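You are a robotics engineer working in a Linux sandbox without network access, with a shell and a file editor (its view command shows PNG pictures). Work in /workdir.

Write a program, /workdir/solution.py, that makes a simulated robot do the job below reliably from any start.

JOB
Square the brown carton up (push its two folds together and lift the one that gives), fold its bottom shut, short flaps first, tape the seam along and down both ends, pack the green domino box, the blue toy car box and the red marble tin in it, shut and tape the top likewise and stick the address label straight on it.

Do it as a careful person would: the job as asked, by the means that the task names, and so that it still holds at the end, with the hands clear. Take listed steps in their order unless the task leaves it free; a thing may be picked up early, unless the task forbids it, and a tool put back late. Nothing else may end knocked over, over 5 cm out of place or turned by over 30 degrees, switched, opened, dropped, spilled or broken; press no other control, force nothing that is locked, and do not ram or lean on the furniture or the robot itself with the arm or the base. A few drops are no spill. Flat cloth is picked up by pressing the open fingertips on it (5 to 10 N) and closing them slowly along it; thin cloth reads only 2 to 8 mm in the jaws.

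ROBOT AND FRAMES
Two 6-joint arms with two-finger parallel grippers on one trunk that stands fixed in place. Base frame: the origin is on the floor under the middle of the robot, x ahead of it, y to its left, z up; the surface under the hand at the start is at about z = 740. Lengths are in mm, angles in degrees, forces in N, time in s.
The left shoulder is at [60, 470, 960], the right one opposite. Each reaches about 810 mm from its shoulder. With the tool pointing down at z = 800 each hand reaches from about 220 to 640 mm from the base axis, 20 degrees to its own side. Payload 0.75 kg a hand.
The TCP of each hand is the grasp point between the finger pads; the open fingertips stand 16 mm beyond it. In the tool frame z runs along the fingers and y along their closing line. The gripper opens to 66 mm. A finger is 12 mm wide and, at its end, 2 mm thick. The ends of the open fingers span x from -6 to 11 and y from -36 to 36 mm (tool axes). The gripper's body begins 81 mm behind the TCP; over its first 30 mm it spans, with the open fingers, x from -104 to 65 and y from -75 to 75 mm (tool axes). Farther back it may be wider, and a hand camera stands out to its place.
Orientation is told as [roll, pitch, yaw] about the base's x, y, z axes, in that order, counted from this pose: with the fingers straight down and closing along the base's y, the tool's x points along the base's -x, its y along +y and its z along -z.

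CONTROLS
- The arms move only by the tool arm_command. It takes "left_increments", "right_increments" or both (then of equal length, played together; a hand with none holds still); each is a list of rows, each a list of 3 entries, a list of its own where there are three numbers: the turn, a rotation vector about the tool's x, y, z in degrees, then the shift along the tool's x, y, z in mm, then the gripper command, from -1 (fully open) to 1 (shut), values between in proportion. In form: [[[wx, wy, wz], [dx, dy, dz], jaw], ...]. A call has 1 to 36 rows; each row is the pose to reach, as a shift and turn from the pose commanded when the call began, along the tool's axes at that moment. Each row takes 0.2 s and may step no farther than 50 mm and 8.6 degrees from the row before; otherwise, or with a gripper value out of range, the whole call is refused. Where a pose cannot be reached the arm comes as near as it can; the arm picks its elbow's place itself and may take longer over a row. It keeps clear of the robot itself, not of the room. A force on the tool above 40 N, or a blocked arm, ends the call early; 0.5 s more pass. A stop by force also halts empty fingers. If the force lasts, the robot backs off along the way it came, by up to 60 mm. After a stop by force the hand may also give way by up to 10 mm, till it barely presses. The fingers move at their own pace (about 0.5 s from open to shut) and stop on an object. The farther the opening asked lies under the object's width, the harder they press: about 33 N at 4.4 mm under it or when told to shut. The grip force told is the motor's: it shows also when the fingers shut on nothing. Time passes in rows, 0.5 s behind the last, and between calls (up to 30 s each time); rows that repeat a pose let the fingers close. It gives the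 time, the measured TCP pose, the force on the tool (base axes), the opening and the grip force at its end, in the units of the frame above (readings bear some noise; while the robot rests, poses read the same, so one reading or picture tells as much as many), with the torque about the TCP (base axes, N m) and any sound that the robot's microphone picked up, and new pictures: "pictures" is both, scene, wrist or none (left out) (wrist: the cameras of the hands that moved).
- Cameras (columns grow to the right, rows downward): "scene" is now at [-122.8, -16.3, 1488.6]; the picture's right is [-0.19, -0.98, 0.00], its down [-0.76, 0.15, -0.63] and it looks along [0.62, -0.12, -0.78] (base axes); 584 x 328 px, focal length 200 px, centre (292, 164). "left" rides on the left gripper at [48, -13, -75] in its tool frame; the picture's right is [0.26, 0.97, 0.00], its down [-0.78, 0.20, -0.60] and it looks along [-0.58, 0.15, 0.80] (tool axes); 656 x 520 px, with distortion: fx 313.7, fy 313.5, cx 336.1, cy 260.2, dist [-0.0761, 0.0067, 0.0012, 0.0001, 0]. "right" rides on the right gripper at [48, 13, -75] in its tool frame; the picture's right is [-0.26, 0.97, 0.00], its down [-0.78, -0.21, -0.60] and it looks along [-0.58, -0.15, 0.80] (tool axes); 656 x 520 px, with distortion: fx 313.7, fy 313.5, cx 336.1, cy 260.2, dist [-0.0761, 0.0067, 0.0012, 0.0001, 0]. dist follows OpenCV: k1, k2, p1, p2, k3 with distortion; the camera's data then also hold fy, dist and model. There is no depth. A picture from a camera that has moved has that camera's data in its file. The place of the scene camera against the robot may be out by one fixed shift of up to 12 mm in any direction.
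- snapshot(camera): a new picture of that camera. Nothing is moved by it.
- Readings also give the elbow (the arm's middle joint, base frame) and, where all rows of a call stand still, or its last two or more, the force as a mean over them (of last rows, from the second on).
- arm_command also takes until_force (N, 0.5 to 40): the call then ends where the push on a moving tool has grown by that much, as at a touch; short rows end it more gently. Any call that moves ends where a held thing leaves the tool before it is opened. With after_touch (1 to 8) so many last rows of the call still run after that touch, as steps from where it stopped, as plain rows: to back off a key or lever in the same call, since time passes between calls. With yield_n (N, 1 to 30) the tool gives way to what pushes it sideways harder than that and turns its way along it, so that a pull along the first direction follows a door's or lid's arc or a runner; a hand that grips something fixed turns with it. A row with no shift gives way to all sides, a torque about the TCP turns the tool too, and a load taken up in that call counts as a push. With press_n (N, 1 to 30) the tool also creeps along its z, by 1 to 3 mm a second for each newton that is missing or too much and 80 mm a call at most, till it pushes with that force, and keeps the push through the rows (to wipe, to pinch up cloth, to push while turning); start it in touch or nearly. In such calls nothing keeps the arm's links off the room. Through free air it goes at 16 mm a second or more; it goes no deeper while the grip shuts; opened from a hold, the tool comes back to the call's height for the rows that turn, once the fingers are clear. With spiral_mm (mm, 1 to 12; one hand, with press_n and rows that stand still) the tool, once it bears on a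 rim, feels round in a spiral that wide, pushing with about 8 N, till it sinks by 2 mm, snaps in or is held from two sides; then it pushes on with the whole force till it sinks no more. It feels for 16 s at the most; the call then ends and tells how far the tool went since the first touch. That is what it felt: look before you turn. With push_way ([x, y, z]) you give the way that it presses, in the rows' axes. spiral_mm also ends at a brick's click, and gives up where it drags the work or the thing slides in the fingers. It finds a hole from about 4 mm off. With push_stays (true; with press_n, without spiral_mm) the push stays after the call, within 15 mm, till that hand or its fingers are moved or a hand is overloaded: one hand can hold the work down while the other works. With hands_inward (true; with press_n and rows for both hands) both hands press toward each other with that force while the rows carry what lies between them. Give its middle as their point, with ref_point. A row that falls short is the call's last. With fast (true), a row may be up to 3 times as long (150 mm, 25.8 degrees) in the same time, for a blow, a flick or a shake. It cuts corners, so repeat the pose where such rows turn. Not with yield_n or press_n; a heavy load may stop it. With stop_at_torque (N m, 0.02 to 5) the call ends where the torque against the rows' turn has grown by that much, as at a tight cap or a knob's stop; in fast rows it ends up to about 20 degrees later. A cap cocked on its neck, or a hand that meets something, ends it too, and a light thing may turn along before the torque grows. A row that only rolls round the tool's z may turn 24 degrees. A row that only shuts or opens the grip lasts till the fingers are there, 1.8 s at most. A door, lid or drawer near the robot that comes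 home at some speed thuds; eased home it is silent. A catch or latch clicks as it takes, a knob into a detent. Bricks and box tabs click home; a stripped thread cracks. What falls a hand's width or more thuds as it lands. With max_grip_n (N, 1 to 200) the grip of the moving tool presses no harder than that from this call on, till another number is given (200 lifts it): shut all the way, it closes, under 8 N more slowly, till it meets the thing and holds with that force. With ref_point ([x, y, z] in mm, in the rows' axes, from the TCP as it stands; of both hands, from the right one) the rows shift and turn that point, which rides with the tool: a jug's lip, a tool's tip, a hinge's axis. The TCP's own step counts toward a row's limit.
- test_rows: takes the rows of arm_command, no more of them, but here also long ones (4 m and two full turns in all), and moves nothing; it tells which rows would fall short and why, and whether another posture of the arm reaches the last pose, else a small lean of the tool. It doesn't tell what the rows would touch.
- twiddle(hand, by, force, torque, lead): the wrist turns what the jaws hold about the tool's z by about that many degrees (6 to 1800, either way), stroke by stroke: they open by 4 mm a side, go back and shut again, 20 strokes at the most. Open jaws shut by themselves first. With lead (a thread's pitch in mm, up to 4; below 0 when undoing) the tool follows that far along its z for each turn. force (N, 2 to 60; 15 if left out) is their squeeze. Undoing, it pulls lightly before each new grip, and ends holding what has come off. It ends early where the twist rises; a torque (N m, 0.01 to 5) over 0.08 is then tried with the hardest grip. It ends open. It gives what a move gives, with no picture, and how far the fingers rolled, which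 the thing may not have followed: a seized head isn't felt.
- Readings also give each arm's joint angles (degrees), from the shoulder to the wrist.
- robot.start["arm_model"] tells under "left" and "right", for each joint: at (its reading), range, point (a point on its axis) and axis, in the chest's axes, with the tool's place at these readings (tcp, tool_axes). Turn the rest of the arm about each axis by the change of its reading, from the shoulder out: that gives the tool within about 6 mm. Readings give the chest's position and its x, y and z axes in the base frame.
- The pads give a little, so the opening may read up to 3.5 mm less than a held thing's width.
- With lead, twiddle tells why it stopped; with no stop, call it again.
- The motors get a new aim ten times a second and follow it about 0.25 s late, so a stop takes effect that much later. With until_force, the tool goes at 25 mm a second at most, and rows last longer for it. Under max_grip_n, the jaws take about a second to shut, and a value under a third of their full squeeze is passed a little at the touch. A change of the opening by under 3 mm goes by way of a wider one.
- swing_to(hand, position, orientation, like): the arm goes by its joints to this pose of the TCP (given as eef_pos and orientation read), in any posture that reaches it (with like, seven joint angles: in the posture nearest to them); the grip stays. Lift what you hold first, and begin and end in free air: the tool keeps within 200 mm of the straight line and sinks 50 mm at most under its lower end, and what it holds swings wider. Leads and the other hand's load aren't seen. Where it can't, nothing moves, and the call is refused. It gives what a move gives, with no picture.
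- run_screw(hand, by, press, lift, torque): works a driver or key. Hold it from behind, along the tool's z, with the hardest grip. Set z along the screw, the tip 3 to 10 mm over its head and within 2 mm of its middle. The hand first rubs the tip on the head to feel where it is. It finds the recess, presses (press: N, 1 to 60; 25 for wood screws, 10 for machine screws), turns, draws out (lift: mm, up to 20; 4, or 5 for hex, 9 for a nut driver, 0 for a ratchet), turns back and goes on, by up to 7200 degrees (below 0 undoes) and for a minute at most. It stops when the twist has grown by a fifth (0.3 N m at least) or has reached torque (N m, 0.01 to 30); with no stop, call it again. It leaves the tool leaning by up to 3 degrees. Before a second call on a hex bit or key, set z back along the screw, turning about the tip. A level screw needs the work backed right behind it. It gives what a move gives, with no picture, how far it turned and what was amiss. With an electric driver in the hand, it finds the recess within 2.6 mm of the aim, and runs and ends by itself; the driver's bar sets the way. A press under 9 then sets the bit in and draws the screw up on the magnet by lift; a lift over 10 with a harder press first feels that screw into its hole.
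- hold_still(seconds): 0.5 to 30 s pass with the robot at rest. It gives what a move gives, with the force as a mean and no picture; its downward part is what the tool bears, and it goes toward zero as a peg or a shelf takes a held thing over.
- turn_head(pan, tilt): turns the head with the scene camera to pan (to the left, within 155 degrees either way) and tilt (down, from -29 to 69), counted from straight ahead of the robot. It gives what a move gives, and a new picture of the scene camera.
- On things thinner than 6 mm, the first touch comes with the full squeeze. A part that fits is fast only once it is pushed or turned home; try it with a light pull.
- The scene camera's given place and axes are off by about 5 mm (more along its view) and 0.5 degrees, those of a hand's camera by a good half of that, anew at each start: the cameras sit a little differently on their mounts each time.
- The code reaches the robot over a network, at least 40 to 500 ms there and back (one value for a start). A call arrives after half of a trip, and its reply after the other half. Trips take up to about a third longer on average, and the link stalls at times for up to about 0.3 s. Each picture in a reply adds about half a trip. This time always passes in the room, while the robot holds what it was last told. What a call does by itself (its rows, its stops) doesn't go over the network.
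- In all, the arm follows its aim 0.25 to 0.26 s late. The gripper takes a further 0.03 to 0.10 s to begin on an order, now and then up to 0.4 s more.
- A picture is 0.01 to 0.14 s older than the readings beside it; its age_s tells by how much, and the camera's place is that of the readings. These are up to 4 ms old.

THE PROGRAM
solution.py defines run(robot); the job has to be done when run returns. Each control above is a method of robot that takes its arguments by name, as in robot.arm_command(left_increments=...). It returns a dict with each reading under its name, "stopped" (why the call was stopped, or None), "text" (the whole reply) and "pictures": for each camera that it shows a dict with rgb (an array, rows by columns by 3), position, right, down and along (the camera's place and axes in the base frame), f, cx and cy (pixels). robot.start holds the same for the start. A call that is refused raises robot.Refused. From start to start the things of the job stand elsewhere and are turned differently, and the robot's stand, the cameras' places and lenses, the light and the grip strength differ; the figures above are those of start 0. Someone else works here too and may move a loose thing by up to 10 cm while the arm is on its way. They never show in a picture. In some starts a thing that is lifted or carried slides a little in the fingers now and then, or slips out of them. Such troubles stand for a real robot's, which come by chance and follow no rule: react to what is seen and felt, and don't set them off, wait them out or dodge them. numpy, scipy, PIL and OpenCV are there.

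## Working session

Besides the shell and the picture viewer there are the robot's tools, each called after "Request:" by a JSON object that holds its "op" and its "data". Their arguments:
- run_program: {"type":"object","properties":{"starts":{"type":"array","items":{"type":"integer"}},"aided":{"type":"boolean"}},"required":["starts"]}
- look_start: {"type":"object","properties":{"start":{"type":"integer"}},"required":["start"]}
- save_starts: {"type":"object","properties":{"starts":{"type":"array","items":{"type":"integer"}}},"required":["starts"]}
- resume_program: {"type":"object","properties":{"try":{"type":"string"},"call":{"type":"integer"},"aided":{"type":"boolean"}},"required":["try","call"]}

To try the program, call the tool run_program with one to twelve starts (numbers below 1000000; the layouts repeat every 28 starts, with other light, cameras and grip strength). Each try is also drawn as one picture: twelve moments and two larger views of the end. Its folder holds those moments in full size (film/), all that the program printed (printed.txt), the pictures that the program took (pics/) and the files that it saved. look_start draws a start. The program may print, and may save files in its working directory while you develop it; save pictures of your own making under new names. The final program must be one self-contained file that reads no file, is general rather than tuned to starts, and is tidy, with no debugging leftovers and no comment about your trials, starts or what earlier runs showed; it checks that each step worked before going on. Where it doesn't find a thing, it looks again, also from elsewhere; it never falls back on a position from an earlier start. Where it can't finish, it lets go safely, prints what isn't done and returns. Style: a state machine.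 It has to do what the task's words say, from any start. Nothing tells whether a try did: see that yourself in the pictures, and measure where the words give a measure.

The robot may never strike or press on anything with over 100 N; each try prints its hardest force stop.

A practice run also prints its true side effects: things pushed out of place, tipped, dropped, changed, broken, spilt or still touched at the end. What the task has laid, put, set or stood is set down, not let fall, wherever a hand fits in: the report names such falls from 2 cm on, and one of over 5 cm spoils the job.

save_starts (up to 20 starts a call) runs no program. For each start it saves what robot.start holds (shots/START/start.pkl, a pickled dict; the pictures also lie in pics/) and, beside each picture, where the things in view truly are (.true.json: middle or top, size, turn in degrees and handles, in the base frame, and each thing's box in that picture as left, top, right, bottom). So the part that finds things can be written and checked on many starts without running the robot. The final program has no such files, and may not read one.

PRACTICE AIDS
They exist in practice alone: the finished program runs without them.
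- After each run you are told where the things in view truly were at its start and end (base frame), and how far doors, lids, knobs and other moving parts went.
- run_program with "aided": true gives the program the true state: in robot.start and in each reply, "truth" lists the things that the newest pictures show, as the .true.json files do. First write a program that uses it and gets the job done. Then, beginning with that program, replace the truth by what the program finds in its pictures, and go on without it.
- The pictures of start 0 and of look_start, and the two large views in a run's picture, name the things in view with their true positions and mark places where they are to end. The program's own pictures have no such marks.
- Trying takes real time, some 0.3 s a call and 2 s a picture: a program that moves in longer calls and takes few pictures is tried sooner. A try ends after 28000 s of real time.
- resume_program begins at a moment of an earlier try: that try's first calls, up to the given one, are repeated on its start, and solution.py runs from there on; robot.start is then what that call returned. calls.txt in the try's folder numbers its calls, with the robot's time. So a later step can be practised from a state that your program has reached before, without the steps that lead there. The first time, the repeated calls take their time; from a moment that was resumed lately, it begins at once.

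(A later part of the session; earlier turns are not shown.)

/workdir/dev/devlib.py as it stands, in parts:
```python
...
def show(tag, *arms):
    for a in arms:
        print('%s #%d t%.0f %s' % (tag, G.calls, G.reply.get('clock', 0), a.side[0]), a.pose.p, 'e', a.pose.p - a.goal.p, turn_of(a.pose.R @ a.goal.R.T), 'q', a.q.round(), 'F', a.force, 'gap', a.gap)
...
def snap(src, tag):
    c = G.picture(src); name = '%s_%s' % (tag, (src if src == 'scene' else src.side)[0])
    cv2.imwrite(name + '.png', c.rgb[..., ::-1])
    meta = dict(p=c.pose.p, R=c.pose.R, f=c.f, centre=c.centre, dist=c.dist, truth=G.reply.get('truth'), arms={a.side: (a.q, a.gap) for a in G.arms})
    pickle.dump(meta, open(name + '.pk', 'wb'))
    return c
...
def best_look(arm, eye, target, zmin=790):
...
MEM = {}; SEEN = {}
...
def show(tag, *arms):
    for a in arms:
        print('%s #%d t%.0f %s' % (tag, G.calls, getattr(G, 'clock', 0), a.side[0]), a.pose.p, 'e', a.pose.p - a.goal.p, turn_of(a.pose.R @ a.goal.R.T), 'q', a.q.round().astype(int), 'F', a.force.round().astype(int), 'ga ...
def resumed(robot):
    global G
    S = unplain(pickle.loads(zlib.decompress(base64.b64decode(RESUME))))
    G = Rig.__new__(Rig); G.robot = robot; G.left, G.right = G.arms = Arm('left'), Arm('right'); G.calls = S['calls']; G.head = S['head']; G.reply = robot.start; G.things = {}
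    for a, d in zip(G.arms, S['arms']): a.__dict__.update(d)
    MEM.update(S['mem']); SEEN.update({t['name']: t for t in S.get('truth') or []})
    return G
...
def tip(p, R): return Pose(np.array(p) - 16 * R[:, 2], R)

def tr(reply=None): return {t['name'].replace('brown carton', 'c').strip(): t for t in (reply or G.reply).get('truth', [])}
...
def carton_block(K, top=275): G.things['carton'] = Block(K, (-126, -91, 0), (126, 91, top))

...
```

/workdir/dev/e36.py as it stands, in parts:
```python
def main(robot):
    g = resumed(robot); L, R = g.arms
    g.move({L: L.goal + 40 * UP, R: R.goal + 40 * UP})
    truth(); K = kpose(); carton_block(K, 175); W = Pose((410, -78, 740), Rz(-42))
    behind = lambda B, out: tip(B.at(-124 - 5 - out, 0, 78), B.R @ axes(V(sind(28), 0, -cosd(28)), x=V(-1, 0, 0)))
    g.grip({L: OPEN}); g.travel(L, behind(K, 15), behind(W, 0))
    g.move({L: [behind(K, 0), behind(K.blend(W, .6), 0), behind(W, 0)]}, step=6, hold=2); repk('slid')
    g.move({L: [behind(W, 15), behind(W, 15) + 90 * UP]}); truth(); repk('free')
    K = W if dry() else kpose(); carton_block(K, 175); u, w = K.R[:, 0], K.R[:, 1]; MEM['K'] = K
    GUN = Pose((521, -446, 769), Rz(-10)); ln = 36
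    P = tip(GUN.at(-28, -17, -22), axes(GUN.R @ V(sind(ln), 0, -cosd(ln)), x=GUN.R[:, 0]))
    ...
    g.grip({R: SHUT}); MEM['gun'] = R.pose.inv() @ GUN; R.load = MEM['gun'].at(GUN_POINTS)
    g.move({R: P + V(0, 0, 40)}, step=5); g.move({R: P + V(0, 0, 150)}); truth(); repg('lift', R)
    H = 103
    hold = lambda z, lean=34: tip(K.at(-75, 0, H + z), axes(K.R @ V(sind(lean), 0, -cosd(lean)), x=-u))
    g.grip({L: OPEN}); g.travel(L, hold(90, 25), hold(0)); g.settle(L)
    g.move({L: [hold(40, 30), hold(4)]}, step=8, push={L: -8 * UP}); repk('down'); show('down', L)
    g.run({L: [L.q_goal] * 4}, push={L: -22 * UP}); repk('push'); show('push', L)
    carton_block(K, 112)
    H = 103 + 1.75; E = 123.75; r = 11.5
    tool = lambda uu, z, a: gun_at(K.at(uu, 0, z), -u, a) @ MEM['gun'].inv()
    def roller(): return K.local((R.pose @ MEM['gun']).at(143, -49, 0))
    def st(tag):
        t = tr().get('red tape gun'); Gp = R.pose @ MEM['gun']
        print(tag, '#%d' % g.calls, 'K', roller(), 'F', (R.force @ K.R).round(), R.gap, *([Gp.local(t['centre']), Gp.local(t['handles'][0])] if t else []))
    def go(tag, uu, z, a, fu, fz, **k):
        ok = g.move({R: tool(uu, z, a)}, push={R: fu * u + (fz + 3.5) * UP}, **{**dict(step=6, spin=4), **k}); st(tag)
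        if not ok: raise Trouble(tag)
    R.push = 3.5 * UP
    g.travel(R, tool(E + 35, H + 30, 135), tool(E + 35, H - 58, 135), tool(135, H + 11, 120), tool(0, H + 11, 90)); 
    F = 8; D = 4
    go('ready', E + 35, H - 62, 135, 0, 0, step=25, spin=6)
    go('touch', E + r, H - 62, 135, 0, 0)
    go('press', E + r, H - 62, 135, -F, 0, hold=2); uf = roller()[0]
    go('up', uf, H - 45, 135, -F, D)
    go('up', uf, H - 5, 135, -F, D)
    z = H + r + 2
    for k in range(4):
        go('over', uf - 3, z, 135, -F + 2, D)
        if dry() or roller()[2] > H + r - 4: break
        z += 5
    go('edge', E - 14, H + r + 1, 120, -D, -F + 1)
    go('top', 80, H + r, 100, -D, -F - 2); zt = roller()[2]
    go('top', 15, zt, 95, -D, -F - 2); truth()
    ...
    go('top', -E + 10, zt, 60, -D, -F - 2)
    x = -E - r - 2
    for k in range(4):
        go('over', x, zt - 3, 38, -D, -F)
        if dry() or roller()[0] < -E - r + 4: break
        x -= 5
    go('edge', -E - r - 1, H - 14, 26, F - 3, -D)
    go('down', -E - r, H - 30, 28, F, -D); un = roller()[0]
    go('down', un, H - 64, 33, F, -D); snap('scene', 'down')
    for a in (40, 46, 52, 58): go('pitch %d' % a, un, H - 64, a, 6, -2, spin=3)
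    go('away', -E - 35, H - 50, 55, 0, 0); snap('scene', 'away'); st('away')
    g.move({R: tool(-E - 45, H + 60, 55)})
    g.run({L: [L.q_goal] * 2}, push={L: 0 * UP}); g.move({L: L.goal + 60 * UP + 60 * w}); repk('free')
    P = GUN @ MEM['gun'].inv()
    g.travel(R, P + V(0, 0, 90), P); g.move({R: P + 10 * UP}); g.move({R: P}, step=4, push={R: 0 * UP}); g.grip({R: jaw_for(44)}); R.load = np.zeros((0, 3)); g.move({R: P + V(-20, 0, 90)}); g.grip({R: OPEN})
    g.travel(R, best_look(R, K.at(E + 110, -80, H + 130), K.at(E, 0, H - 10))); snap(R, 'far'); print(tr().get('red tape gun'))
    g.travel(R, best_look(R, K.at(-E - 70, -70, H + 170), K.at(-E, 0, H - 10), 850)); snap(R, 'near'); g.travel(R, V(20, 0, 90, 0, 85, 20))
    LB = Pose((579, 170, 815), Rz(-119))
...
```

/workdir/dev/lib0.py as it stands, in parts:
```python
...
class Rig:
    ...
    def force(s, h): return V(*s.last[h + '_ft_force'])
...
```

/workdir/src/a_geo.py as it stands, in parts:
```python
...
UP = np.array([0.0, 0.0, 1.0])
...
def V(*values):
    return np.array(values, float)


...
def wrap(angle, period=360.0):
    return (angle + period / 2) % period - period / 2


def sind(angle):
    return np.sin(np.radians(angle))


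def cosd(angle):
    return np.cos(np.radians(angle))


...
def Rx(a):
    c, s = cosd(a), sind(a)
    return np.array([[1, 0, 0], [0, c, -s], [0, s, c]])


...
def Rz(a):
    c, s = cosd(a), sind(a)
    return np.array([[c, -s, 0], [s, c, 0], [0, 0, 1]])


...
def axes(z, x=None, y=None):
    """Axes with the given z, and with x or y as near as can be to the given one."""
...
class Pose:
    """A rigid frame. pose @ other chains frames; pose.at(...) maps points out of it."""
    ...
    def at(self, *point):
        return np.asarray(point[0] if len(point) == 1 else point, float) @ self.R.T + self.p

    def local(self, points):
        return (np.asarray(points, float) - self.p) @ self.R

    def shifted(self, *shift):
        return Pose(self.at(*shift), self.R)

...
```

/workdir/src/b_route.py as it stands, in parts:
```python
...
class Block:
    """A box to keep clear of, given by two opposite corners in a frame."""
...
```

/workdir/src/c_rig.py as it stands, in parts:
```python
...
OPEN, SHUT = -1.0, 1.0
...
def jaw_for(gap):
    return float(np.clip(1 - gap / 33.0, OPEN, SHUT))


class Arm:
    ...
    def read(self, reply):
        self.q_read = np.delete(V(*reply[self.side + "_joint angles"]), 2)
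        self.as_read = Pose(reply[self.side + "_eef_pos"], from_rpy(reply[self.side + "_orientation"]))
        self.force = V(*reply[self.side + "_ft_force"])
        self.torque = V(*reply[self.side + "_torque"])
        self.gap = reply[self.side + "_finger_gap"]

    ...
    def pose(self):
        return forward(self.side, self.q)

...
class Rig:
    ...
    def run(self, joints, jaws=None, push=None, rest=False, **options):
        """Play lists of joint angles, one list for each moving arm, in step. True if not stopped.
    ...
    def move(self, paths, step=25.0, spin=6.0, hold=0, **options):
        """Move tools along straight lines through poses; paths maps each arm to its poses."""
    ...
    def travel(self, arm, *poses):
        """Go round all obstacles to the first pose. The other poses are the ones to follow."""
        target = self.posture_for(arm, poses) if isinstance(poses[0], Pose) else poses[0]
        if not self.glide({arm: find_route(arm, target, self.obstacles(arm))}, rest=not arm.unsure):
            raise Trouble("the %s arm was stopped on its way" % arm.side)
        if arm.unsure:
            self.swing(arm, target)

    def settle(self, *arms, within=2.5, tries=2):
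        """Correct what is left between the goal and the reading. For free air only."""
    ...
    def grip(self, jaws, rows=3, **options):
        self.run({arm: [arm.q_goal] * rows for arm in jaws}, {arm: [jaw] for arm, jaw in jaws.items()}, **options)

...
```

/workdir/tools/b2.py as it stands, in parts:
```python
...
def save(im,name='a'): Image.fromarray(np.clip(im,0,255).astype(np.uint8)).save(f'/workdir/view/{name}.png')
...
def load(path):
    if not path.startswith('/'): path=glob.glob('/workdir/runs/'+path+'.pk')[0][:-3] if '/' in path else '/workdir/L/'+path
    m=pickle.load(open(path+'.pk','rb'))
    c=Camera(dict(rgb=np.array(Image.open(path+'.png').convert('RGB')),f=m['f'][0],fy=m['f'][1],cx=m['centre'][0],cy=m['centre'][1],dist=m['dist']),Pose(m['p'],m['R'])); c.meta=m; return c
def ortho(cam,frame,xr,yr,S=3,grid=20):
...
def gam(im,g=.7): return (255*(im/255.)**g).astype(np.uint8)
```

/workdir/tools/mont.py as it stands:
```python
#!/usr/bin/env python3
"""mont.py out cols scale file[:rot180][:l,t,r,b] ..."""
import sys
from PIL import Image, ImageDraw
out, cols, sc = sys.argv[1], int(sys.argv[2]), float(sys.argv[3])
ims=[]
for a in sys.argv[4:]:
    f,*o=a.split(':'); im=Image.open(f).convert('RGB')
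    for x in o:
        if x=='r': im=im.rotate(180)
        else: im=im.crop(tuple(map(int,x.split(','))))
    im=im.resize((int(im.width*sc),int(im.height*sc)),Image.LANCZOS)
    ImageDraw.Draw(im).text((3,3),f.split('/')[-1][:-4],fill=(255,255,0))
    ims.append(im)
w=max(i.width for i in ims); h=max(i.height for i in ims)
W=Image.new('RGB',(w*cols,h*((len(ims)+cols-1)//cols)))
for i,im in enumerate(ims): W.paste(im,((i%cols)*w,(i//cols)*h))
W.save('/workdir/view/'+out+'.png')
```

View /workdir/view/m.png

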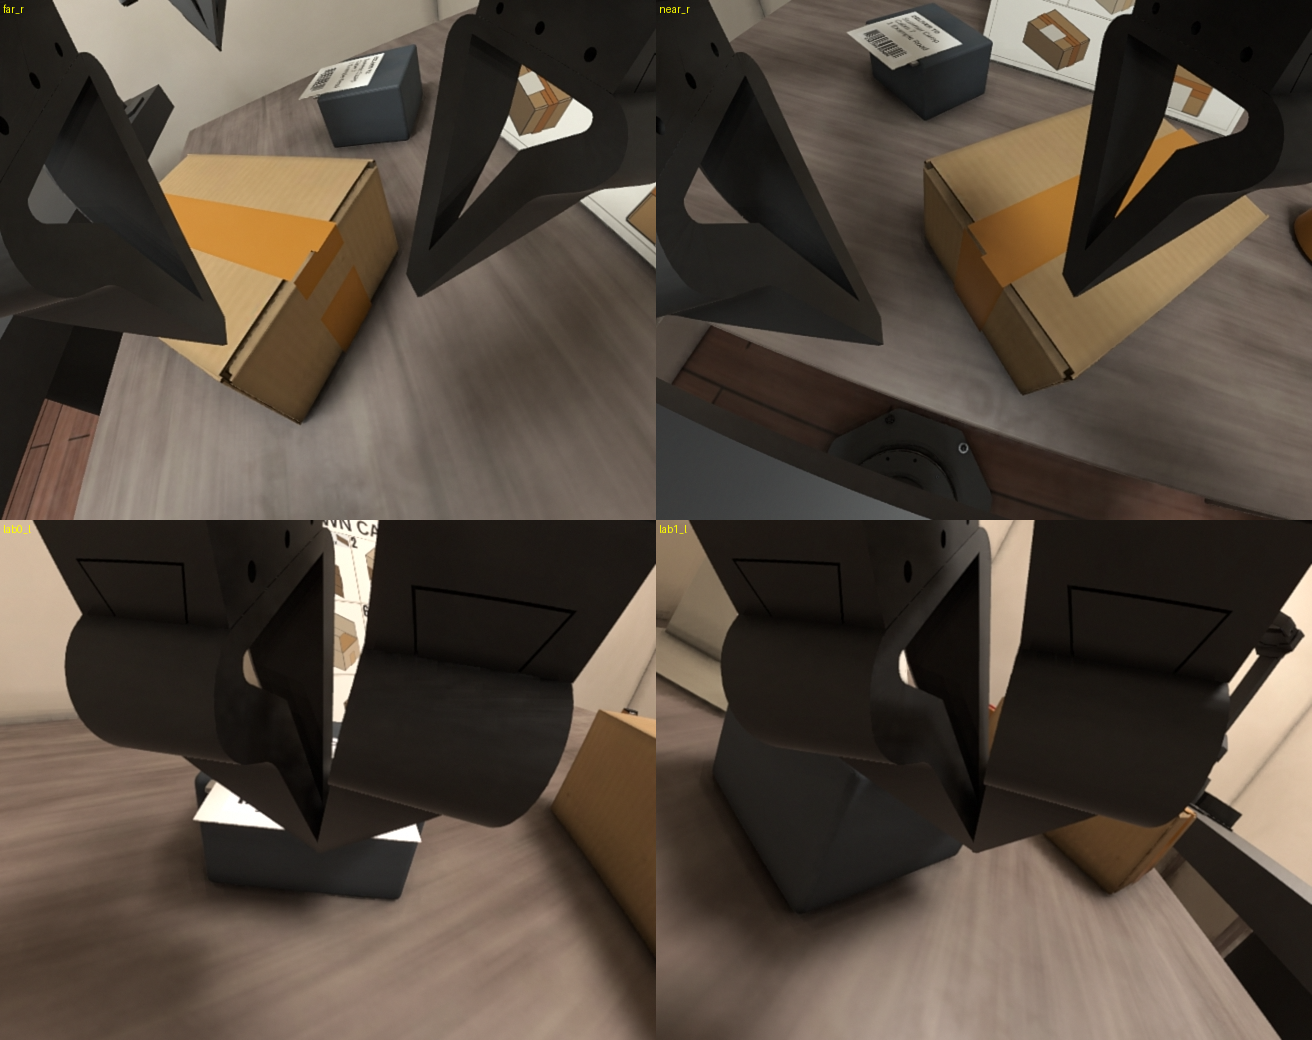

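```bash
cd /workdir; cat > /tmp/g.py <<'E'
exec(open('/workdir/tools/b2.py').read())
K=Pose((410,-81.5,740),Rz(-40)); ims=[]
for n,s in (('far_r',1),('near_r',-1)):
    c=load(n); F=K@Pose((s*123.75,0,0),np.column_stack([V(0,s,0),UP,V(s,0,0)]))
    ims.append(gam(ortho(c,F,(-100,100),(-10,125),S=3,grid=20)))
save(np.hstack(ims),'a')
E
python3 /tmp/g.py
```

```text
(no output)
```

View /workdir/view/a.png

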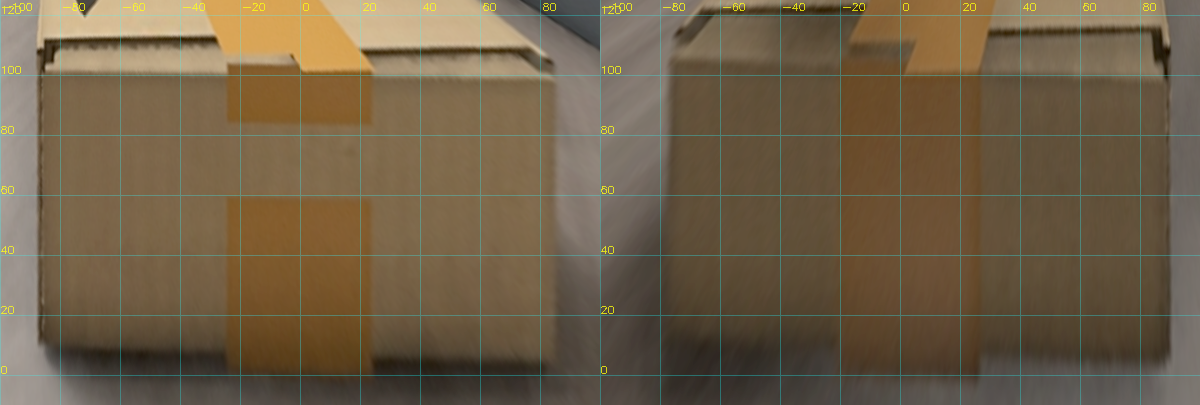

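```bash
cd /workdir; tail -2 L/calls.txt; cat > dev/e37.py <<'E'
def main(robot):
    g = resumed(robot); L, R = g.arms
    K = Pose((410, -81.5, 740), Rz(-40)); carton_block(K, 108); u, w = K.R[:, 0], K.R[:, 1]
    LB = Pose((579, 170, 815), Rz(-119)); g.things['feeder'] = Block(LB, (-60, -27, -75), (60, 92, 1))
    def lab(tag):
        t = tr().get('address label'); print(tag, '#%d' % g.calls, *([K.local(t['centre']), t['size'], round(wrap(t['yaw'] - K.yaw)), t['tilt'], t['foot_top_z']] if t else []), 'gap', L.gap, 'F', L.force.round())
    g.grip({L: OPEN}); snap(L, 'lab1')
    def pinch(F, p, back=0): return tip(F.at(0, -36, -3), F.R @ axes(V(0, cosd(p), -sind(p)), x=V(1, 0, 0))).shifted(0, 0, -back)
    g.travel(R, best_look(R, K.at(60, 10, 230), LB.at(0, -20, 0)))
    g.travel(L, pinch(LB, 25, 45), pinch(LB, 25)); g.grip({L: jaw_for(30)}); g.settle(L); snap(L, 'ready')
    g.move({L: pinch(LB, 25)}, step=6); g.settle(L); show('at', L); snap(L, 'at'); snap(R, 'at'); lab('at')
    g.grip({L: SHUT}); snap(R, 'shut'); lab('shut')
    g.move({L: L.goal + 15 * UP}, step=3); snap(R, 'up15'); lab('up15')
    g.move({L: L.goal + 30 * UP - 15 * LB.R[:, 1]}, step=5); snap(R, 'up45'); lab('up45')
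    g.move({L: L.goal + 60 * UP - 30 * LB.R[:, 1]}, step=10); snap(R, 'up105'); lab('up105')
    g.travel(R, best_look(R, K.at(-10, -220, 190), K.at(-10, -30, 120)))
    T = K @ Pose((0, -30, 105), Rz(-90))
    g.move({L: pinch(T + 85 * UP, 22)}); g.settle(L); snap(R, 'over'); lab('over'); snap('scene', 'over'); snap(L, 'over')
E
tools/mk e37.py 057 366 && tools/dry
```

```text
365 799.5 s snapshot
366 800.0 s snapshot
057_start7
built 21:03:26
   !! left call 369 [ 11.  29. 100.  31.   1.  26.]
dry {'left': {'slack': 11, 'q5': 1}, 'right': {'slack': 34, 'q5': 16}} calls 388
```

```bash
cd /workdir; sed -i 's/F.R @ axes(V(0, cosd(p), -sind(p)), x=V(1, 0, 0)))/F.R @ Rx(-p) @ Rz(18) @ axes(V(0, 1, 0), x=V(1, 0, 0)))/' dev/e37.py; tools/mk e37.py 057 366 && tools/dry
```

```text
057_start7
built 21:04:07

dry {'left': {'slack': 11, 'q5': 36}, 'right': {'slack': 34, 'q5': 16}} calls 389
```

Request:
{"op": "resume_program", "data": {"try": "057_start7", "call": 366, "aided": true}}

```text
start 7: the program ran to its end; ended at 846 s after 27 calls; force stops 0; side effects: pc label is still touched; red marble tin was let fall 5 cm into its place; picture: runs/058_start7/film.png
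truly, at the start (base frame, mm): brown carton middle [426.0, -65.0, 742.0], turned -90.0 degrees; green domino box middle [370.0, 183.0, 758.0], turned 28.0 degrees; brown carton inside top [381.0, -65.0, 828.0], turned -90.0 degrees; blue toy car box middle [471.0, 357.0, 760.0], turned -71.0 degrees; red marble tin middle [294.0, -446.0, 766.0], turned -81.0 degrees; address label middle [579.0, 170.0, 815.0], turned -119.0 degrees; brown carton front bottom flap middle [332.0, -65.0, 742.0], turned to 0.0 degrees (shut 90.0, open 0.0); brown carton left bottom flap middle [336.0, -29.0, 749.0], turned to 0.0 degrees (shut 90.0, open 0.0); brown carton back bottom flap middle [332.0, -234.0, 752.0], turned to 0.0 degrees (shut 90.0, open 0.0); brown carton left wall middle [426.0, -30.0, 749.0], turned to 2.0 degrees (shut 90.0, open 0.0); brown carton back wall middle [425.0, -235.0, 752.0], turned to 178.0 degrees (shut 90.0, open 0.0); brown carton front top flap middle [520.0, -65.0, 742.0], turned to 0.0 degrees (shut 90.0, open 0.0); brown carton left top flap middle [516.0, -30.0, 749.0], turned to 0.0 degrees (shut 90.0, open 0.0); brown carton back top flap middle [519.0, -235.0, 752.0], turned to 0.0 degrees (shut 90.0, open 0.0); label feeder middle [607.0, 154.0, 777.0], turned -119.0 degrees; red tape gun middle [521.0, -446.0, 769.0], turned -10.0 degrees
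truly, at the end (base frame, mm): brown carton middle [353.0, -146.0, 792.0], turned 140.0 degrees; address label middle [386.0, -100.0, 907.0], turned -130.0 degrees; brown carton front top flap middle [381.0, -113.0, 843.0], turned to 90.2 degrees (shut 90.0, open 0.0); brown carton right top flap middle [350.0, -31.0, 839.0], turned to 90.0 degrees (shut 90.0, open 0.0); brown carton back top flap middle [440.0, -49.0, 843.0], turned to 90.2 degrees (shut 90.0, open 0.0); brown carton right wall middle [317.0, -3.0, 792.0], turned to 91.5 degrees (shut 90.0, open 0.0); brown carton front bottom flap middle [381.0, -113.0, 742.0], turned to 90.0 degrees (shut 90.0, open 0.0); brown carton left wall middle [504.0, -160.0, 792.0], turned to 91.5 degrees (shut 90.0, open 0.0); label feeder middle [608.0, 154.0, 777.0], turned -119.0 degrees; red tape gun middle [524.0, -448.0, 769.0], turned -11.0 degrees
truly, parts that move: brown carton front bottom flap turns from 90 (shut) to 0 (open) degrees: 0 at the start, 0 to 90 on the way, 90 at the end; brown carton left bottom flap turns from 90 (shut) to 0 (open) degrees: 0 at the start, 0 to 0 on the way, 0 at the end; brown carton back bottom flap turns from 90 (shut) to 0 (open) degrees: 0 at the start, 0 to 90 on the way, 90 at the end; brown carton left wall turns from 90 (shut) to 0 (open) degrees: 2 at the start, 2 to 91.5 on the way, 91.5 at the end; brown carton back wall turns from 90 (shut) to 0 (open) degrees: 178 at the start, 88.5 to 178 on the way, 88.5 at the end; brown carton front top flap turns from 90 (shut) to 0 (open) degrees: 0 at the start, 0 to 90.3 on the way, 90.2 at the end; brown carton left top flap turns from 90 (shut) to 0 (open) degrees: 0 at the start, 0 to 94.6 on the way, 94.4 at the end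; brown carton back top flap turns from 90 (shut) to 0 (open) degrees: 0 at the start, 0 to 90.3 on the way, 90.2 at the end
```

```bash
cd /workdir; tools/last; python3 tools/mont.py m 3 0.66 L/lab1_l.png:r L/at_l.png L/at_r.png:r L/shut_r.png:r L/up15_r.png:r L/up45_r.png:r L/up105_r.png:r L/over_r.png:r L/over_l.png
```

```text
21:08:00
/workdir/runs/058_start7
at #377 t825 l [533.6 189.2 818.7] e [ 0.6 -0.7  0.3] [-0.5  0.2  0.1] q [  41   38  111 -135   42 -121] F [-1  1 -1] gap 30.0
at #379 [-32.2 301.3  75. ] [92.0, 100.0, 0.0] -79 0 [814.0, 816.0] gap 30.0 F [-1.  1. -1.]
shut #381 [-30.8 301.2  82. ] [92.0, 100.0, 0.0] -79 0 [815.0, 829.0] gap 0.0 F [-4.  3.  6.]
up15 #383 [-32.8 302.1  87. ] [92.0, 100.0, 0.0] -79 12 [815.0, 838.0] gap 0.0 F [ 4. -2. -6.]
up45 #385 [-53.2 296.7 105. ] [92.0, 100.0, 0.0] -79 34 [818.0, 872.0] gap 0.0 F [ 4. -4. -5.]
up105 #387 [-84.3 290.2 165. ] [92.0, 100.0, 0.0] -79 34 [878.0, 932.0] gap 0.0 F [ 4. -4. -4.]
over #391 [ -6.5 -29.6 167. ] [92.0, 100.0, 0.0] -90 32 [881.0, 932.0] gap 0.0 F [-1.  1. -0.]
```

View /workdir/view/m.png

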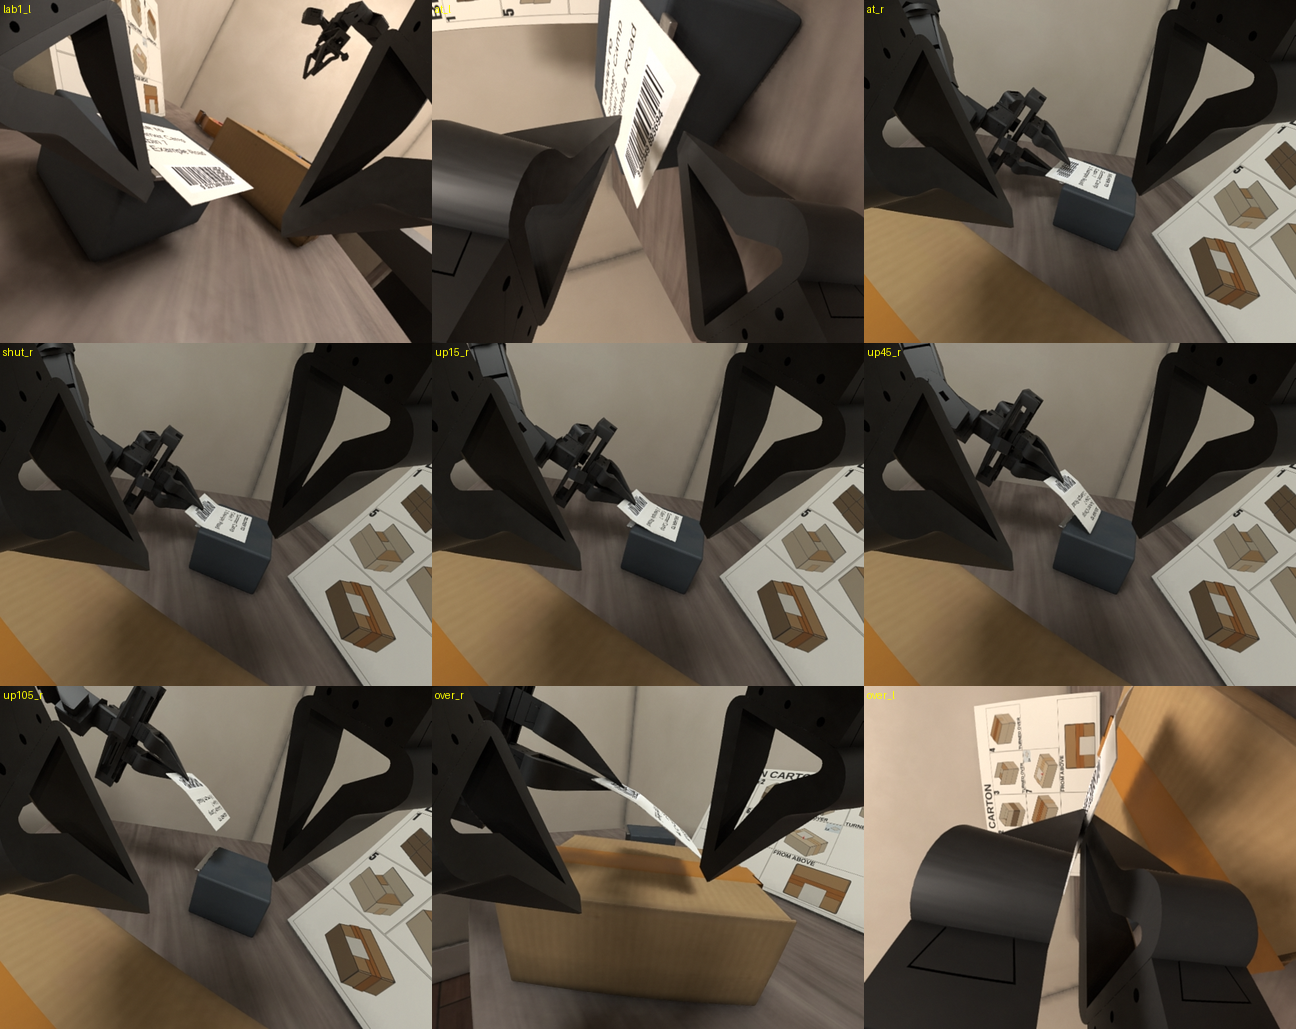

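```bash
cd /workdir; tail -1 L/calls.txt; cat > dev/e38.py <<'E'
def main(robot):
    g = resumed(robot); L, R = g.arms
    K = Pose((410, -81.5, 740), Rz(-40)); carton_block(K, 108); u, w = K.R[:, 0], K.R[:, 1]
    def lab(tag):
        t = tr().get('address label'); print(tag, '#%d' % g.calls, *([K.local(t['centre']), t['size'], round(wrap(t['yaw'] - K.yaw)), t['tilt'], t['foot_top_z']] if t else []), 'gap', L.gap, 'F', (L.force @ K.R).round(), 'tip', K.local(L.pose.at(0, 0, 16)))
    def pinch(uu, z, p): return tip(K.at(uu, -30, 105 + z), K.R @ Rz(-90) @ Rx(-p) @ Rz(18) @ axes(V(0, 1, 0), x=V(1, 0, 0)))
    g.move({L: pinch(-24, 52, 24)}, step=8); snap(R, 'a52'); lab('52')
    arc = lambda z: pinch(49 - np.sqrt(85.5 ** 2 - z * z), z, 24)
    for z in (40, 25, 12, 5):
        g.move({L: arc(z)}, step=4); snap(R, 'a%d' % z); lab(z)
    press = lambda uu, ww, z: tip(K.at(uu, ww, 105 + z), K.R @ axes(V(-sind(20), sind(10), -cosd(20)), x=V(-1, 0, 0)))
    g.grip({R: jaw_for(50)}); g.travel(R, press(25, -30, 30), press(25, -30, 0)); g.move({R: press(25, -30, 1)}, step=6); g.run({R: [R.q_goal] * 3}, push={R: -8 * UP}); lab('pressed'); snap('scene', 'pressed')
    g.move({L: L.goal + 5 * UP}, jaws={L: [jaw_for(12)]}, hold=2); snap(L, 'open'); lab('open')
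    g.move({L: L.goal - 12 * u}, step=3); snap(L, 'back12'); lab('back12')
    g.move({L: L.goal - 25 * u}, step=4); snap(L, 'back37'); lab('back37')
    g.move({L: L.goal - 20 * u + 40 * UP}); lab('off'); snap(R, 'off'); g.move({L: L.goal + 80 * UP - 30 * u + 60 * w})
    g.move({R: press(-40, -30, 0)}, step=6); lab('wiped')
    g.move({R: press(-40, -30, 40)}, push={R: 0 * UP}); g.grip({R: OPEN})
    g.travel(R, best_look(R, K.at(-10, -170, 170), K.at(-10, -30, 105))); snap(R, 'side'); lab('end')
    g.travel(R, best_look(R, K.at(0, -70, 300), K.at(0, -20, 105))); snap(R, 'top')
E
tools/mk e38.py 058 393 && tools/dry
```

```text
393 846.1 s snapshot
058_start7
built 21:08:34
   !! left call 399 stand 8 low 819
   !! left call 401 stand 8 low 812
   !! left call 408 stand 8 low 817
   !! left call 410 stand 0 low 817
   !! left call 412 stand 0 low 817
   !! left call 414 stand 5 low 837
dry {'left': {'slack': 10, 'q5': 49}, 'right': {'slack': 15, 'q5': 16}} calls 424
```

```bash
cd /workdir; sed -i 's/K = Pose((410, -81.5, 740), Rz(-40)); carton_block(K, 108);/K = Pose((410, -81.5, 740), Rz(-40)); carton_block(K, 108); K = K.shifted(12, 25, 0);/; s/L.goal - 25 \* u}, step=4/L.goal - 15 * u + 10 * UP}, step=4/; s/L.goal - 20 \* u + 40 \* UP/L.goal - 5 * u + 40 * UP/' dev/e38.py; tools/mk e38.py 058 393 && tools/dry
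```

```text
058_start7
built 21:08:48
   !! left call 412 stand 15 low 819
dry {'left': {'slack': 10, 'q5': 45}, 'right': {'slack': 13, 'q5': 16}} calls 424
```

Request:
{"op": "resume_program", "data": {"try": "058_start7", "call": 393, "aided": true}}

```text
start 7: the program ran to its end; ended at 895 s after 31 calls; force stops 0; side effects: red marble tin was let fall 5 cm into its place; picture: runs/059_start7/film.png
truly, at the start (base frame, mm): brown carton middle [426.0, -65.0, 742.0], turned -90.0 degrees; green domino box middle [370.0, 183.0, 758.0], turned 28.0 degrees; brown carton inside top [381.0, -65.0, 828.0], turned -90.0 degrees; blue toy car box middle [471.0, 357.0, 760.0], turned -71.0 degrees; red marble tin middle [294.0, -446.0, 766.0], turned -81.0 degrees; address label middle [579.0, 170.0, 815.0], turned -119.0 degrees; brown carton front bottom flap middle [332.0, -65.0, 742.0], turned to 0.0 degrees (shut 90.0, open 0.0); brown carton left bottom flap middle [336.0, -29.0, 749.0], turned to 0.0 degrees (shut 90.0, open 0.0); brown carton back bottom flap middle [332.0, -234.0, 752.0], turned to 0.0 degrees (shut 90.0, open 0.0); brown carton left wall middle [426.0, -30.0, 749.0], turned to 2.0 degrees (shut 90.0, open 0.0); brown carton back wall middle [425.0, -235.0, 752.0], turned to 178.0 degrees (shut 90.0, open 0.0); brown carton front top flap middle [520.0, -65.0, 742.0], turned to 0.0 degrees (shut 90.0, open 0.0); brown carton left top flap middle [516.0, -30.0, 749.0], turned to 0.0 degrees (shut 90.0, open 0.0); brown carton back top flap middle [519.0, -235.0, 752.0], turned to 0.0 degrees (shut 90.0, open 0.0); label feeder middle [607.0, 154.0, 777.0], turned -119.0 degrees; red tape gun middle [521.0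, -446.0, 769.0], turned -10.0 degrees
truly, at the end (base frame, mm): brown carton middle [314.0, -112.0, 792.0], turned 138.0 degrees; address label middle [370.0, -54.0, 845.0], turned -132.0 degrees; brown carton left top flap middle [434.0, -101.0, 836.0], turned to 94.4 degrees (shut 90.0, open 0.0); brown carton front top flap middle [343.0, -80.0, 843.0], turned to 90.2 degrees (shut 90.0, open 0.0); brown carton back top flap middle [406.0, -19.0, 843.0], turned to 90.1 degrees (shut 90.0, open 0.0); brown carton left wall middle [465.0, -131.0, 792.0], turned to 91.5 degrees (shut 90.0, open 0.0); brown carton right top flap middle [316.0, 3.0, 839.0], turned to 89.9 degrees (shut 90.0, open 0.0); brown carton back wall middle [435.0, 13.0, 792.0], turned to 88.5 degrees (shut 90.0, open 0.0); brown carton right wall middle [285.0, 33.0, 792.0], turned to 91.5 degrees (shut 90.0, open 0.0); label feeder middle [608.0, 154.0, 777.0], turned -119.0 degrees; red tape gun middle [524.0, -448.0, 769.0], turned -11.0 degrees; leaflet middle [816.0, -97.0, 873.0], turned -88.0 degrees
truly, parts that move: brown carton front bottom flap turns from 90 (shut) to 0 (open) degrees: 0 at the start, 0 to 90 on the way, 90 at the end; brown carton left bottom flap turns from 90 (shut) to 0 (open) degrees: 0 at the start, 0 to 0 on the way, 0 at the end; brown carton back bottom flap turns from 90 (shut) to 0 (open) degrees: 0 at the start, 0 to 90 on the way, 90 at the end; brown carton left wall turns from 90 (shut) to 0 (open) degrees: 2 at the start, 2 to 91.5 on the way, 91.5 at the end; brown carton back wall turns from 90 (shut) to 0 (open) degrees: 178 at the start, 88.5 to 178 on the way, 88.5 at the end; brown carton front top flap turns from 90 (shut) to 0 (open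) degrees: 0 at the start, 0 to 90.2 on the way, 90.2 at the end; brown carton left top flap turns from 90 (shut) to 0 (open) degrees: 0 at the start, 0 to 94.4 on the way, 94.4 at the end; brown carton back top flap turns from 90 (shut) to 0 (open) degrees: 0 at the start, 0 to 90.2 on the way, 90.1 at the end
```

```bash
cd /workdir; tools/last; C=130,130,530,400; python3 tools/mont.py m 3 1 L/a40_r.png:r:$C L/a25_r.png:r:$C L/a5_r.png:r:$C L/open_l.png:130,30,530,300 L/back12_l.png:130,30,530,300 L/back37_l.png:130,30,530,300 L/off_r.png:r:$C L/side_r.png:r:$C L/top_r.png:r:$C
```

```text
21:12:57
/workdir/runs/059_start7
52 #395 [  7.  -30.6 147. ] [92.0, 100.0, 0.0] -90 33 [861.0, 913.0] gap 0.0 F [-7.  2.  2.] tip [-22.2 -30.9 166. ]
40 #397 [  4.3 -28.9 135. ] [92.0, 100.0, 0.0] -90 33 [849.0, 902.0] gap 0.0 F [ 0. -0.  3.] tip [-23.8 -29.8 155.7]
25 #399 [  1.3 -31.5 126. ] [92.0, 100.0, 0.0] -90 27 [844.0, 888.0] gap 0.0 F [0. 0. 2.] tip [-30.2 -32.3 141.8]
12 #401 [  0.5 -32.1 125. ] [92.0, 100.0, 0.0] -91 26 [845.0, 886.0] gap 0.0 F [-3.  2. 11.] tip [-31.5 -33.4 139.1]
5 #403 [  0.5 -32.1 126. ] [92.0, 100.0, 0.0] -91 26 [845.0, 886.0] gap 0.0 F [-4.  3. 15.] tip [-30.7 -33.1 140.3]
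pressed #407 [ -3.7 -31.8 126. ] [92.0, 100.0, 0.0] -90 53 [845.0, 886.0] gap 0.0 F [-2.  1. 17.] tip [-30.9 -32.4 140.4]
open #410 [ -5.1 -31.6 122. ] [92.0, 100.0, 0.0] -90 45 [845.0, 879.0] gap 12.3 F [ 6. -4. -1.] tip [-33.2 -32.2 138.1]
back12 #412 [ -8.7 -32.  117. ] [92.0, 100.0, 0.0] -90 17 [845.0, 869.0] gap 12.3 F [ 7. -4. -4.] tip [-45.2 -31.4 129.3]
back37 #414 [-10.1 -31.9 109. ] [92.0, 100.0, 0.0] -90 9 [844.0, 853.0] gap 12.3 F [ 6. -3. -3.] tip [-60.5 -31.7 139. ]
off #415 [-10.1 -31.9 109. ] [92.0, 100.0, 0.0] -90 8 [844.0, 853.0] gap 12.3 F [ 5. -3. -4.] tip [-66.  -30.6 180. ]
wiped #418 [-59.7 -30.4 107. ] [92.0, 100.0, 0.0] -92 5 [845.0, 850.0] gap 12.3 F [ 6. -3. -2.] tip [-98.6  30.3 257.1]
end #422 [-60.3 -29.6 105. ] [92.0, 100.0, 0.0] -92 1 [845.0, 846.0] gap 12.3 F [ 4. -3. -1.] tip [-99.1  30.2 259.1]
```

View /workdir/view/m.png

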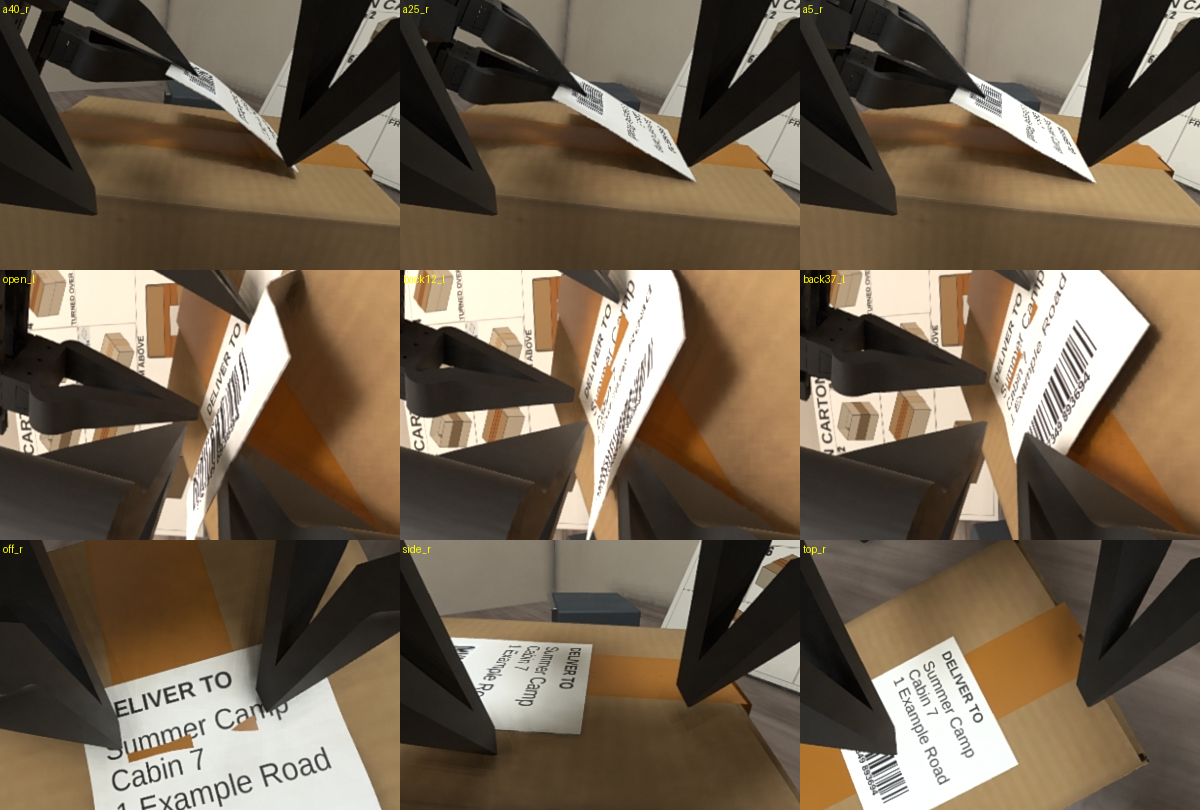

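```bash
cd /workdir; python3 - <<'E'
s=open('dev/e36.py').read()
a=s.index("    g.move({L: L.goal + 40 * UP"); b=s.index("    H = 103 + 1.75")
s=s[:a]+"    K = MEM['K']; u, w = K.R[:, 0], K.R[:, 1]; carton_block(K, 112); GUN = Pose((521, -446, 769), Rz(-10))\n"+s[b:]
a=s.index("    R.push = 3.5"); b=s.index("    go('up', uf, H - 5")
s=s[:a]+'''    F = 8; D = 3
    go('ready', E + 35, H - 33, 135, 0, 0)
    go('touch', E + r, H - 33, 135, 0, 0)
    go('press', E + r, H - 33, 135, -F, 0, hold=2); uf = roller()[0]
    go('back', uf, H - 54, 135, -F, -D, hold=1)
    go('up', uf, H - 35, 135, -F, D)
'''+s[b:]
s=s.replace("go('down', un, H - 64, 33, F, -D); snap('scene', 'down')","go('down', un, H - 50, 32, F, -D, hold=1)").replace("un, H - 64, a, 6, -2","un, H - 52, a, 6, 0")
s=s[:s.index("    LB = Pose")]
open('dev/e39.py','w').write(s)
E
tools/mk e39.py 057 321 && tools/dry
```

```text
057_start7
built 21:13:37

dry {'right': {'slack': 17, 'q5': 10}, 'left': {'slack': 30, 'q5': 26}} calls 362
```

Request:
{"op": "resume_program", "data": {"try": "057_start7", "call": 321, "aided": true}}

```text
start 7: the program ran to its end; ended at 795 s after 41 calls; force stops 0; side effects: red marble tin was let fall 5 cm into its place; picture: runs/060_start7/film.png
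truly, at the start (base frame, mm): brown carton middle [426.0, -65.0, 742.0], turned -90.0 degrees; green domino box middle [370.0, 183.0, 758.0], turned 28.0 degrees; brown carton inside top [381.0, -65.0, 828.0], turned -90.0 degrees; blue toy car box middle [471.0, 357.0, 760.0], turned -71.0 degrees; red marble tin middle [294.0, -446.0, 766.0], turned -81.0 degrees; address label middle [579.0, 170.0, 815.0], turned -119.0 degrees; brown carton front bottom flap middle [332.0, -65.0, 742.0], turned to 0.0 degrees (shut 90.0, open 0.0); brown carton left bottom flap middle [336.0, -29.0, 749.0], turned to 0.0 degrees (shut 90.0, open 0.0); brown carton back bottom flap middle [332.0, -234.0, 752.0], turned to 0.0 degrees (shut 90.0, open 0.0); brown carton left wall middle [426.0, -30.0, 749.0], turned to 2.0 degrees (shut 90.0, open 0.0); brown carton back wall middle [425.0, -235.0, 752.0], turned to 178.0 degrees (shut 90.0, open 0.0); brown carton front top flap middle [520.0, -65.0, 742.0], turned to 0.0 degrees (shut 90.0, open 0.0); brown carton left top flap middle [516.0, -30.0, 749.0], turned to 0.0 degrees (shut 90.0, open 0.0); brown carton back top flap middle [519.0, -235.0, 752.0], turned to 0.0 degrees (shut 90.0, open 0.0); label feeder middle [607.0, 154.0, 777.0], turned -119.0 degrees; red tape gun middle [521.0, -446.0, 769.0], turned -10.0 degrees
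truly, at the end (base frame, mm): brown carton middle [353.0, -146.0, 792.0], turned 140.0 degrees; address label middle [579.0, 170.0, 815.0], turned -119.0 degrees; brown carton back top flap middle [440.0, -49.0, 843.0], turned to 90.2 degrees (shut 90.0, open 0.0); brown carton back wall middle [468.0, -16.0, 792.0], turned to 88.5 degrees (shut 90.0, open 0.0); brown carton right top flap middle [349.0, -32.0, 839.0], turned to 90.0 degrees (shut 90.0, open 0.0); brown carton left top flap middle [472.0, -131.0, 836.0], turned to 94.4 degrees (shut 90.0, open 0.0); brown carton front top flap middle [381.0, -113.0, 843.0], turned to 90.2 degrees (shut 90.0, open 0.0); brown carton right wall middle [317.0, -3.0, 792.0], turned to 91.5 degrees (shut 90.0, open 0.0); label feeder middle [607.0, 154.0, 777.0], turned -119.0 degrees; brown carton left wall middle [504.0, -160.0, 792.0], turned to 91.5 degrees (shut 90.0, open 0.0); red tape gun middle [523.0, -447.0, 769.0], turned -11.0 degrees; leaflet middle [816.0, -97.0, 873.0], turned -88.0 degrees
truly, parts that move: brown carton front bottom flap turns from 90 (shut) to 0 (open) degrees: 0 at the start, 0 to 0 on the way, 0 at the end; brown carton left bottom flap turns from 90 (shut) to 0 (open) degrees: 0 at the start, 0 to 0 on the way, 0 at the end; brown carton back bottom flap turns from 90 (shut) to 0 (open) degrees: 0 at the start, 0 to 0 on the way, 0 at the end; brown carton left wall turns from 90 (shut) to 0 (open) degrees: 2 at the start, 2 to 91.5 on the way, 91.5 at the end; brown carton back wall turns from 90 (shut) to 0 (open) degrees: 178 at the start, 88.5 to 178 on the way, 88.5 at the end; brown carton front top flap turns from 90 (shut) to 0 (open) degrees: 0 at the start, 0 to 90.3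 on the way, 90.2 at the end; brown carton left top flap turns from 90 (shut) to 0 (open) degrees: 0 at the start, 0 to 94.6 on the way, 94.4 at the end; brown carton back top flap turns from 90 (shut) to 0 (open) degrees: 0 at the start, 0 to 90.3 on the way, 90.2 at the end
```

```bash
cd /workdir; tools/last | cut -c1-90; python3 /tmp/g.py
```

```text
21:17:08
/workdir/runs/060_start7
ready #322 K [159.7   0.2  68.3] F [ 1.  2. -7.] 21.9 [ 2.8 -1.9 -0.8] [-90.8 -19.5  -0.9]
touch #323 K [141.2  -0.4  68.7] F [11.  7. -7.] 21.9 [ 2.8 -1.4 -0.7] [-90.4 -18.8  -0.6]
  #324 heard: rip
press #324 K [139.8   0.5  66.6] F [13.  5. -7.] 22.0 [ 1.9 -1.  -1.5] [-91.1 -20.1  -0.4]
  #325 heard: rip, snap, rip
back #325 K [139.8  -1.7  38.7] F [ 3. -2. -2.] 21.9 [ 2.4 -1.  -1.2] [-91.2 -19.9  -0.7]
  #326 heard: rip, snap, rip
up #326 K [140.   -0.   66.4] F [ 4.  1. -9.] 21.9 [ 1.7 -1.6 -1.5] [-91.4 -20.8  -1.2]
  #327 heard: rip
up #327 K [140.2   0.6  97.1] F [ 4.  1. -8.] 21.9 [ 3.  -1.4 -1.2] [-90.1 -20.3  -1.3]
  #328 heard: rip
over #328 K [127.6   2.3 120.7] F [-1. -0. -8.] 21.9 [ 2.6 -1.5 -1.3] [-90.  -20.3  -1. ]
  #329 heard: rip
edge #329 K [100.8  -0.4 116.5] F [7. 8. 0.] 21.9 [ 3.  -2.1 -1.3] [-90.6 -19.8  -0.4]
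  #330 heard: rip
top #330 K [ 70.8  -0.4 116.8] F [4. 6. 4.] 21.9 [ 3.4 -1.4 -1.8] [-91.  -18.7  -0.7]
  #331 heard: rip, rip
top #331 K [  7.   -1.6 117.3] F [3. 6. 5.] 21.9 [ 3.2 -1.  -2.3] [-90.5 -18.5  -1.2]
side #336 [408.8 -79.5] 792.0 -40 90 bt=90 ft=90 rt=90 rw=92
  #337 heard: rip, rip, rip
top #337 K [-54.2  -3.3 118.6] F [ 1. -7.  2.] 21.9 [ 4.  -1.3 -3.2] [-89.7 -18.6  -3.2]
  #338 heard: rip, rip, rip
top #338 K [-108.8   -0.1  117.9] F [ 5. -5.  4.] 22.0 [ 3.1 -0.8 -3.3] [-90.  -19.2  -5.7
over #339 K [-143.3   -7.2   97.4] F [ 6. -7. -5.] 21.9 [ 3.4 -2.1 -3.2] [-89.3 -19.7  -5.
edge #340 K [-134.3   -2.1   79.7] F [ 6. -6. -2.] 21.9 [ 3.6 -1.2 -3.4] [-89.9 -19.   -6.
  #341 heard: rip
down #341 K [-133.5   -2.4   60.7] F [-11.   5.  -5.] 22.0 [ 4.7 -1.3 -3.4] [-88.8 -18.2  
  #342 heard: snap, rip
down #342 K [-132.    -3.9   42.7] F [-11.   7.  -7.] 22.0 [ 4.1 -1.5 -3.8] [-89.8 -18.1  
pitch 40 #343 K [-131.5   -0.9   46.6] F [-9.  6. -8.] 22.0 [ 4.  -2.  -4.1] [-89.6 -18.  
  #344 heard: snap
pitch 46 #344 K [-131.7   -0.1   47.6] F [-8.  7. -7.] 22.0 [ 4.5 -1.  -3.3] [-88.9 -16.9 
pitch 52 #345 K [-133.9    1.    50. ] F [-9.  7. -6.] 22.0 [ 5.  -1.5 -3. ] [-88.9 -17.3 
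pitch 58 #346 K [-136.6    2.4   54.1] F [-10.   6.  -3.] 22.0 [ 4.3 -1.4 -3.1] [-89.8 -17
away #347 K [-160.6   -0.8   52.8] F [ 6. -6. -4.] 22.0 [ 4.6 -1.3 -3.5] [-89.1 -17.8  -4.
away #348 K [-160.6   -0.8   52.8] F [ 6. -6. -4.] 22.0 [ 4.2 -1.8 -4.3] [-89.1 -17.8  -4.
free #351 [408.8 -79.5] 792.0 -40 90 bt=90 ft=90 rt=90 rw=92
{'name': 'red tape gun', 'centre': [523.0, -447.0, 769.0], 'size': [307.0, 125.0, 58.0], '
```

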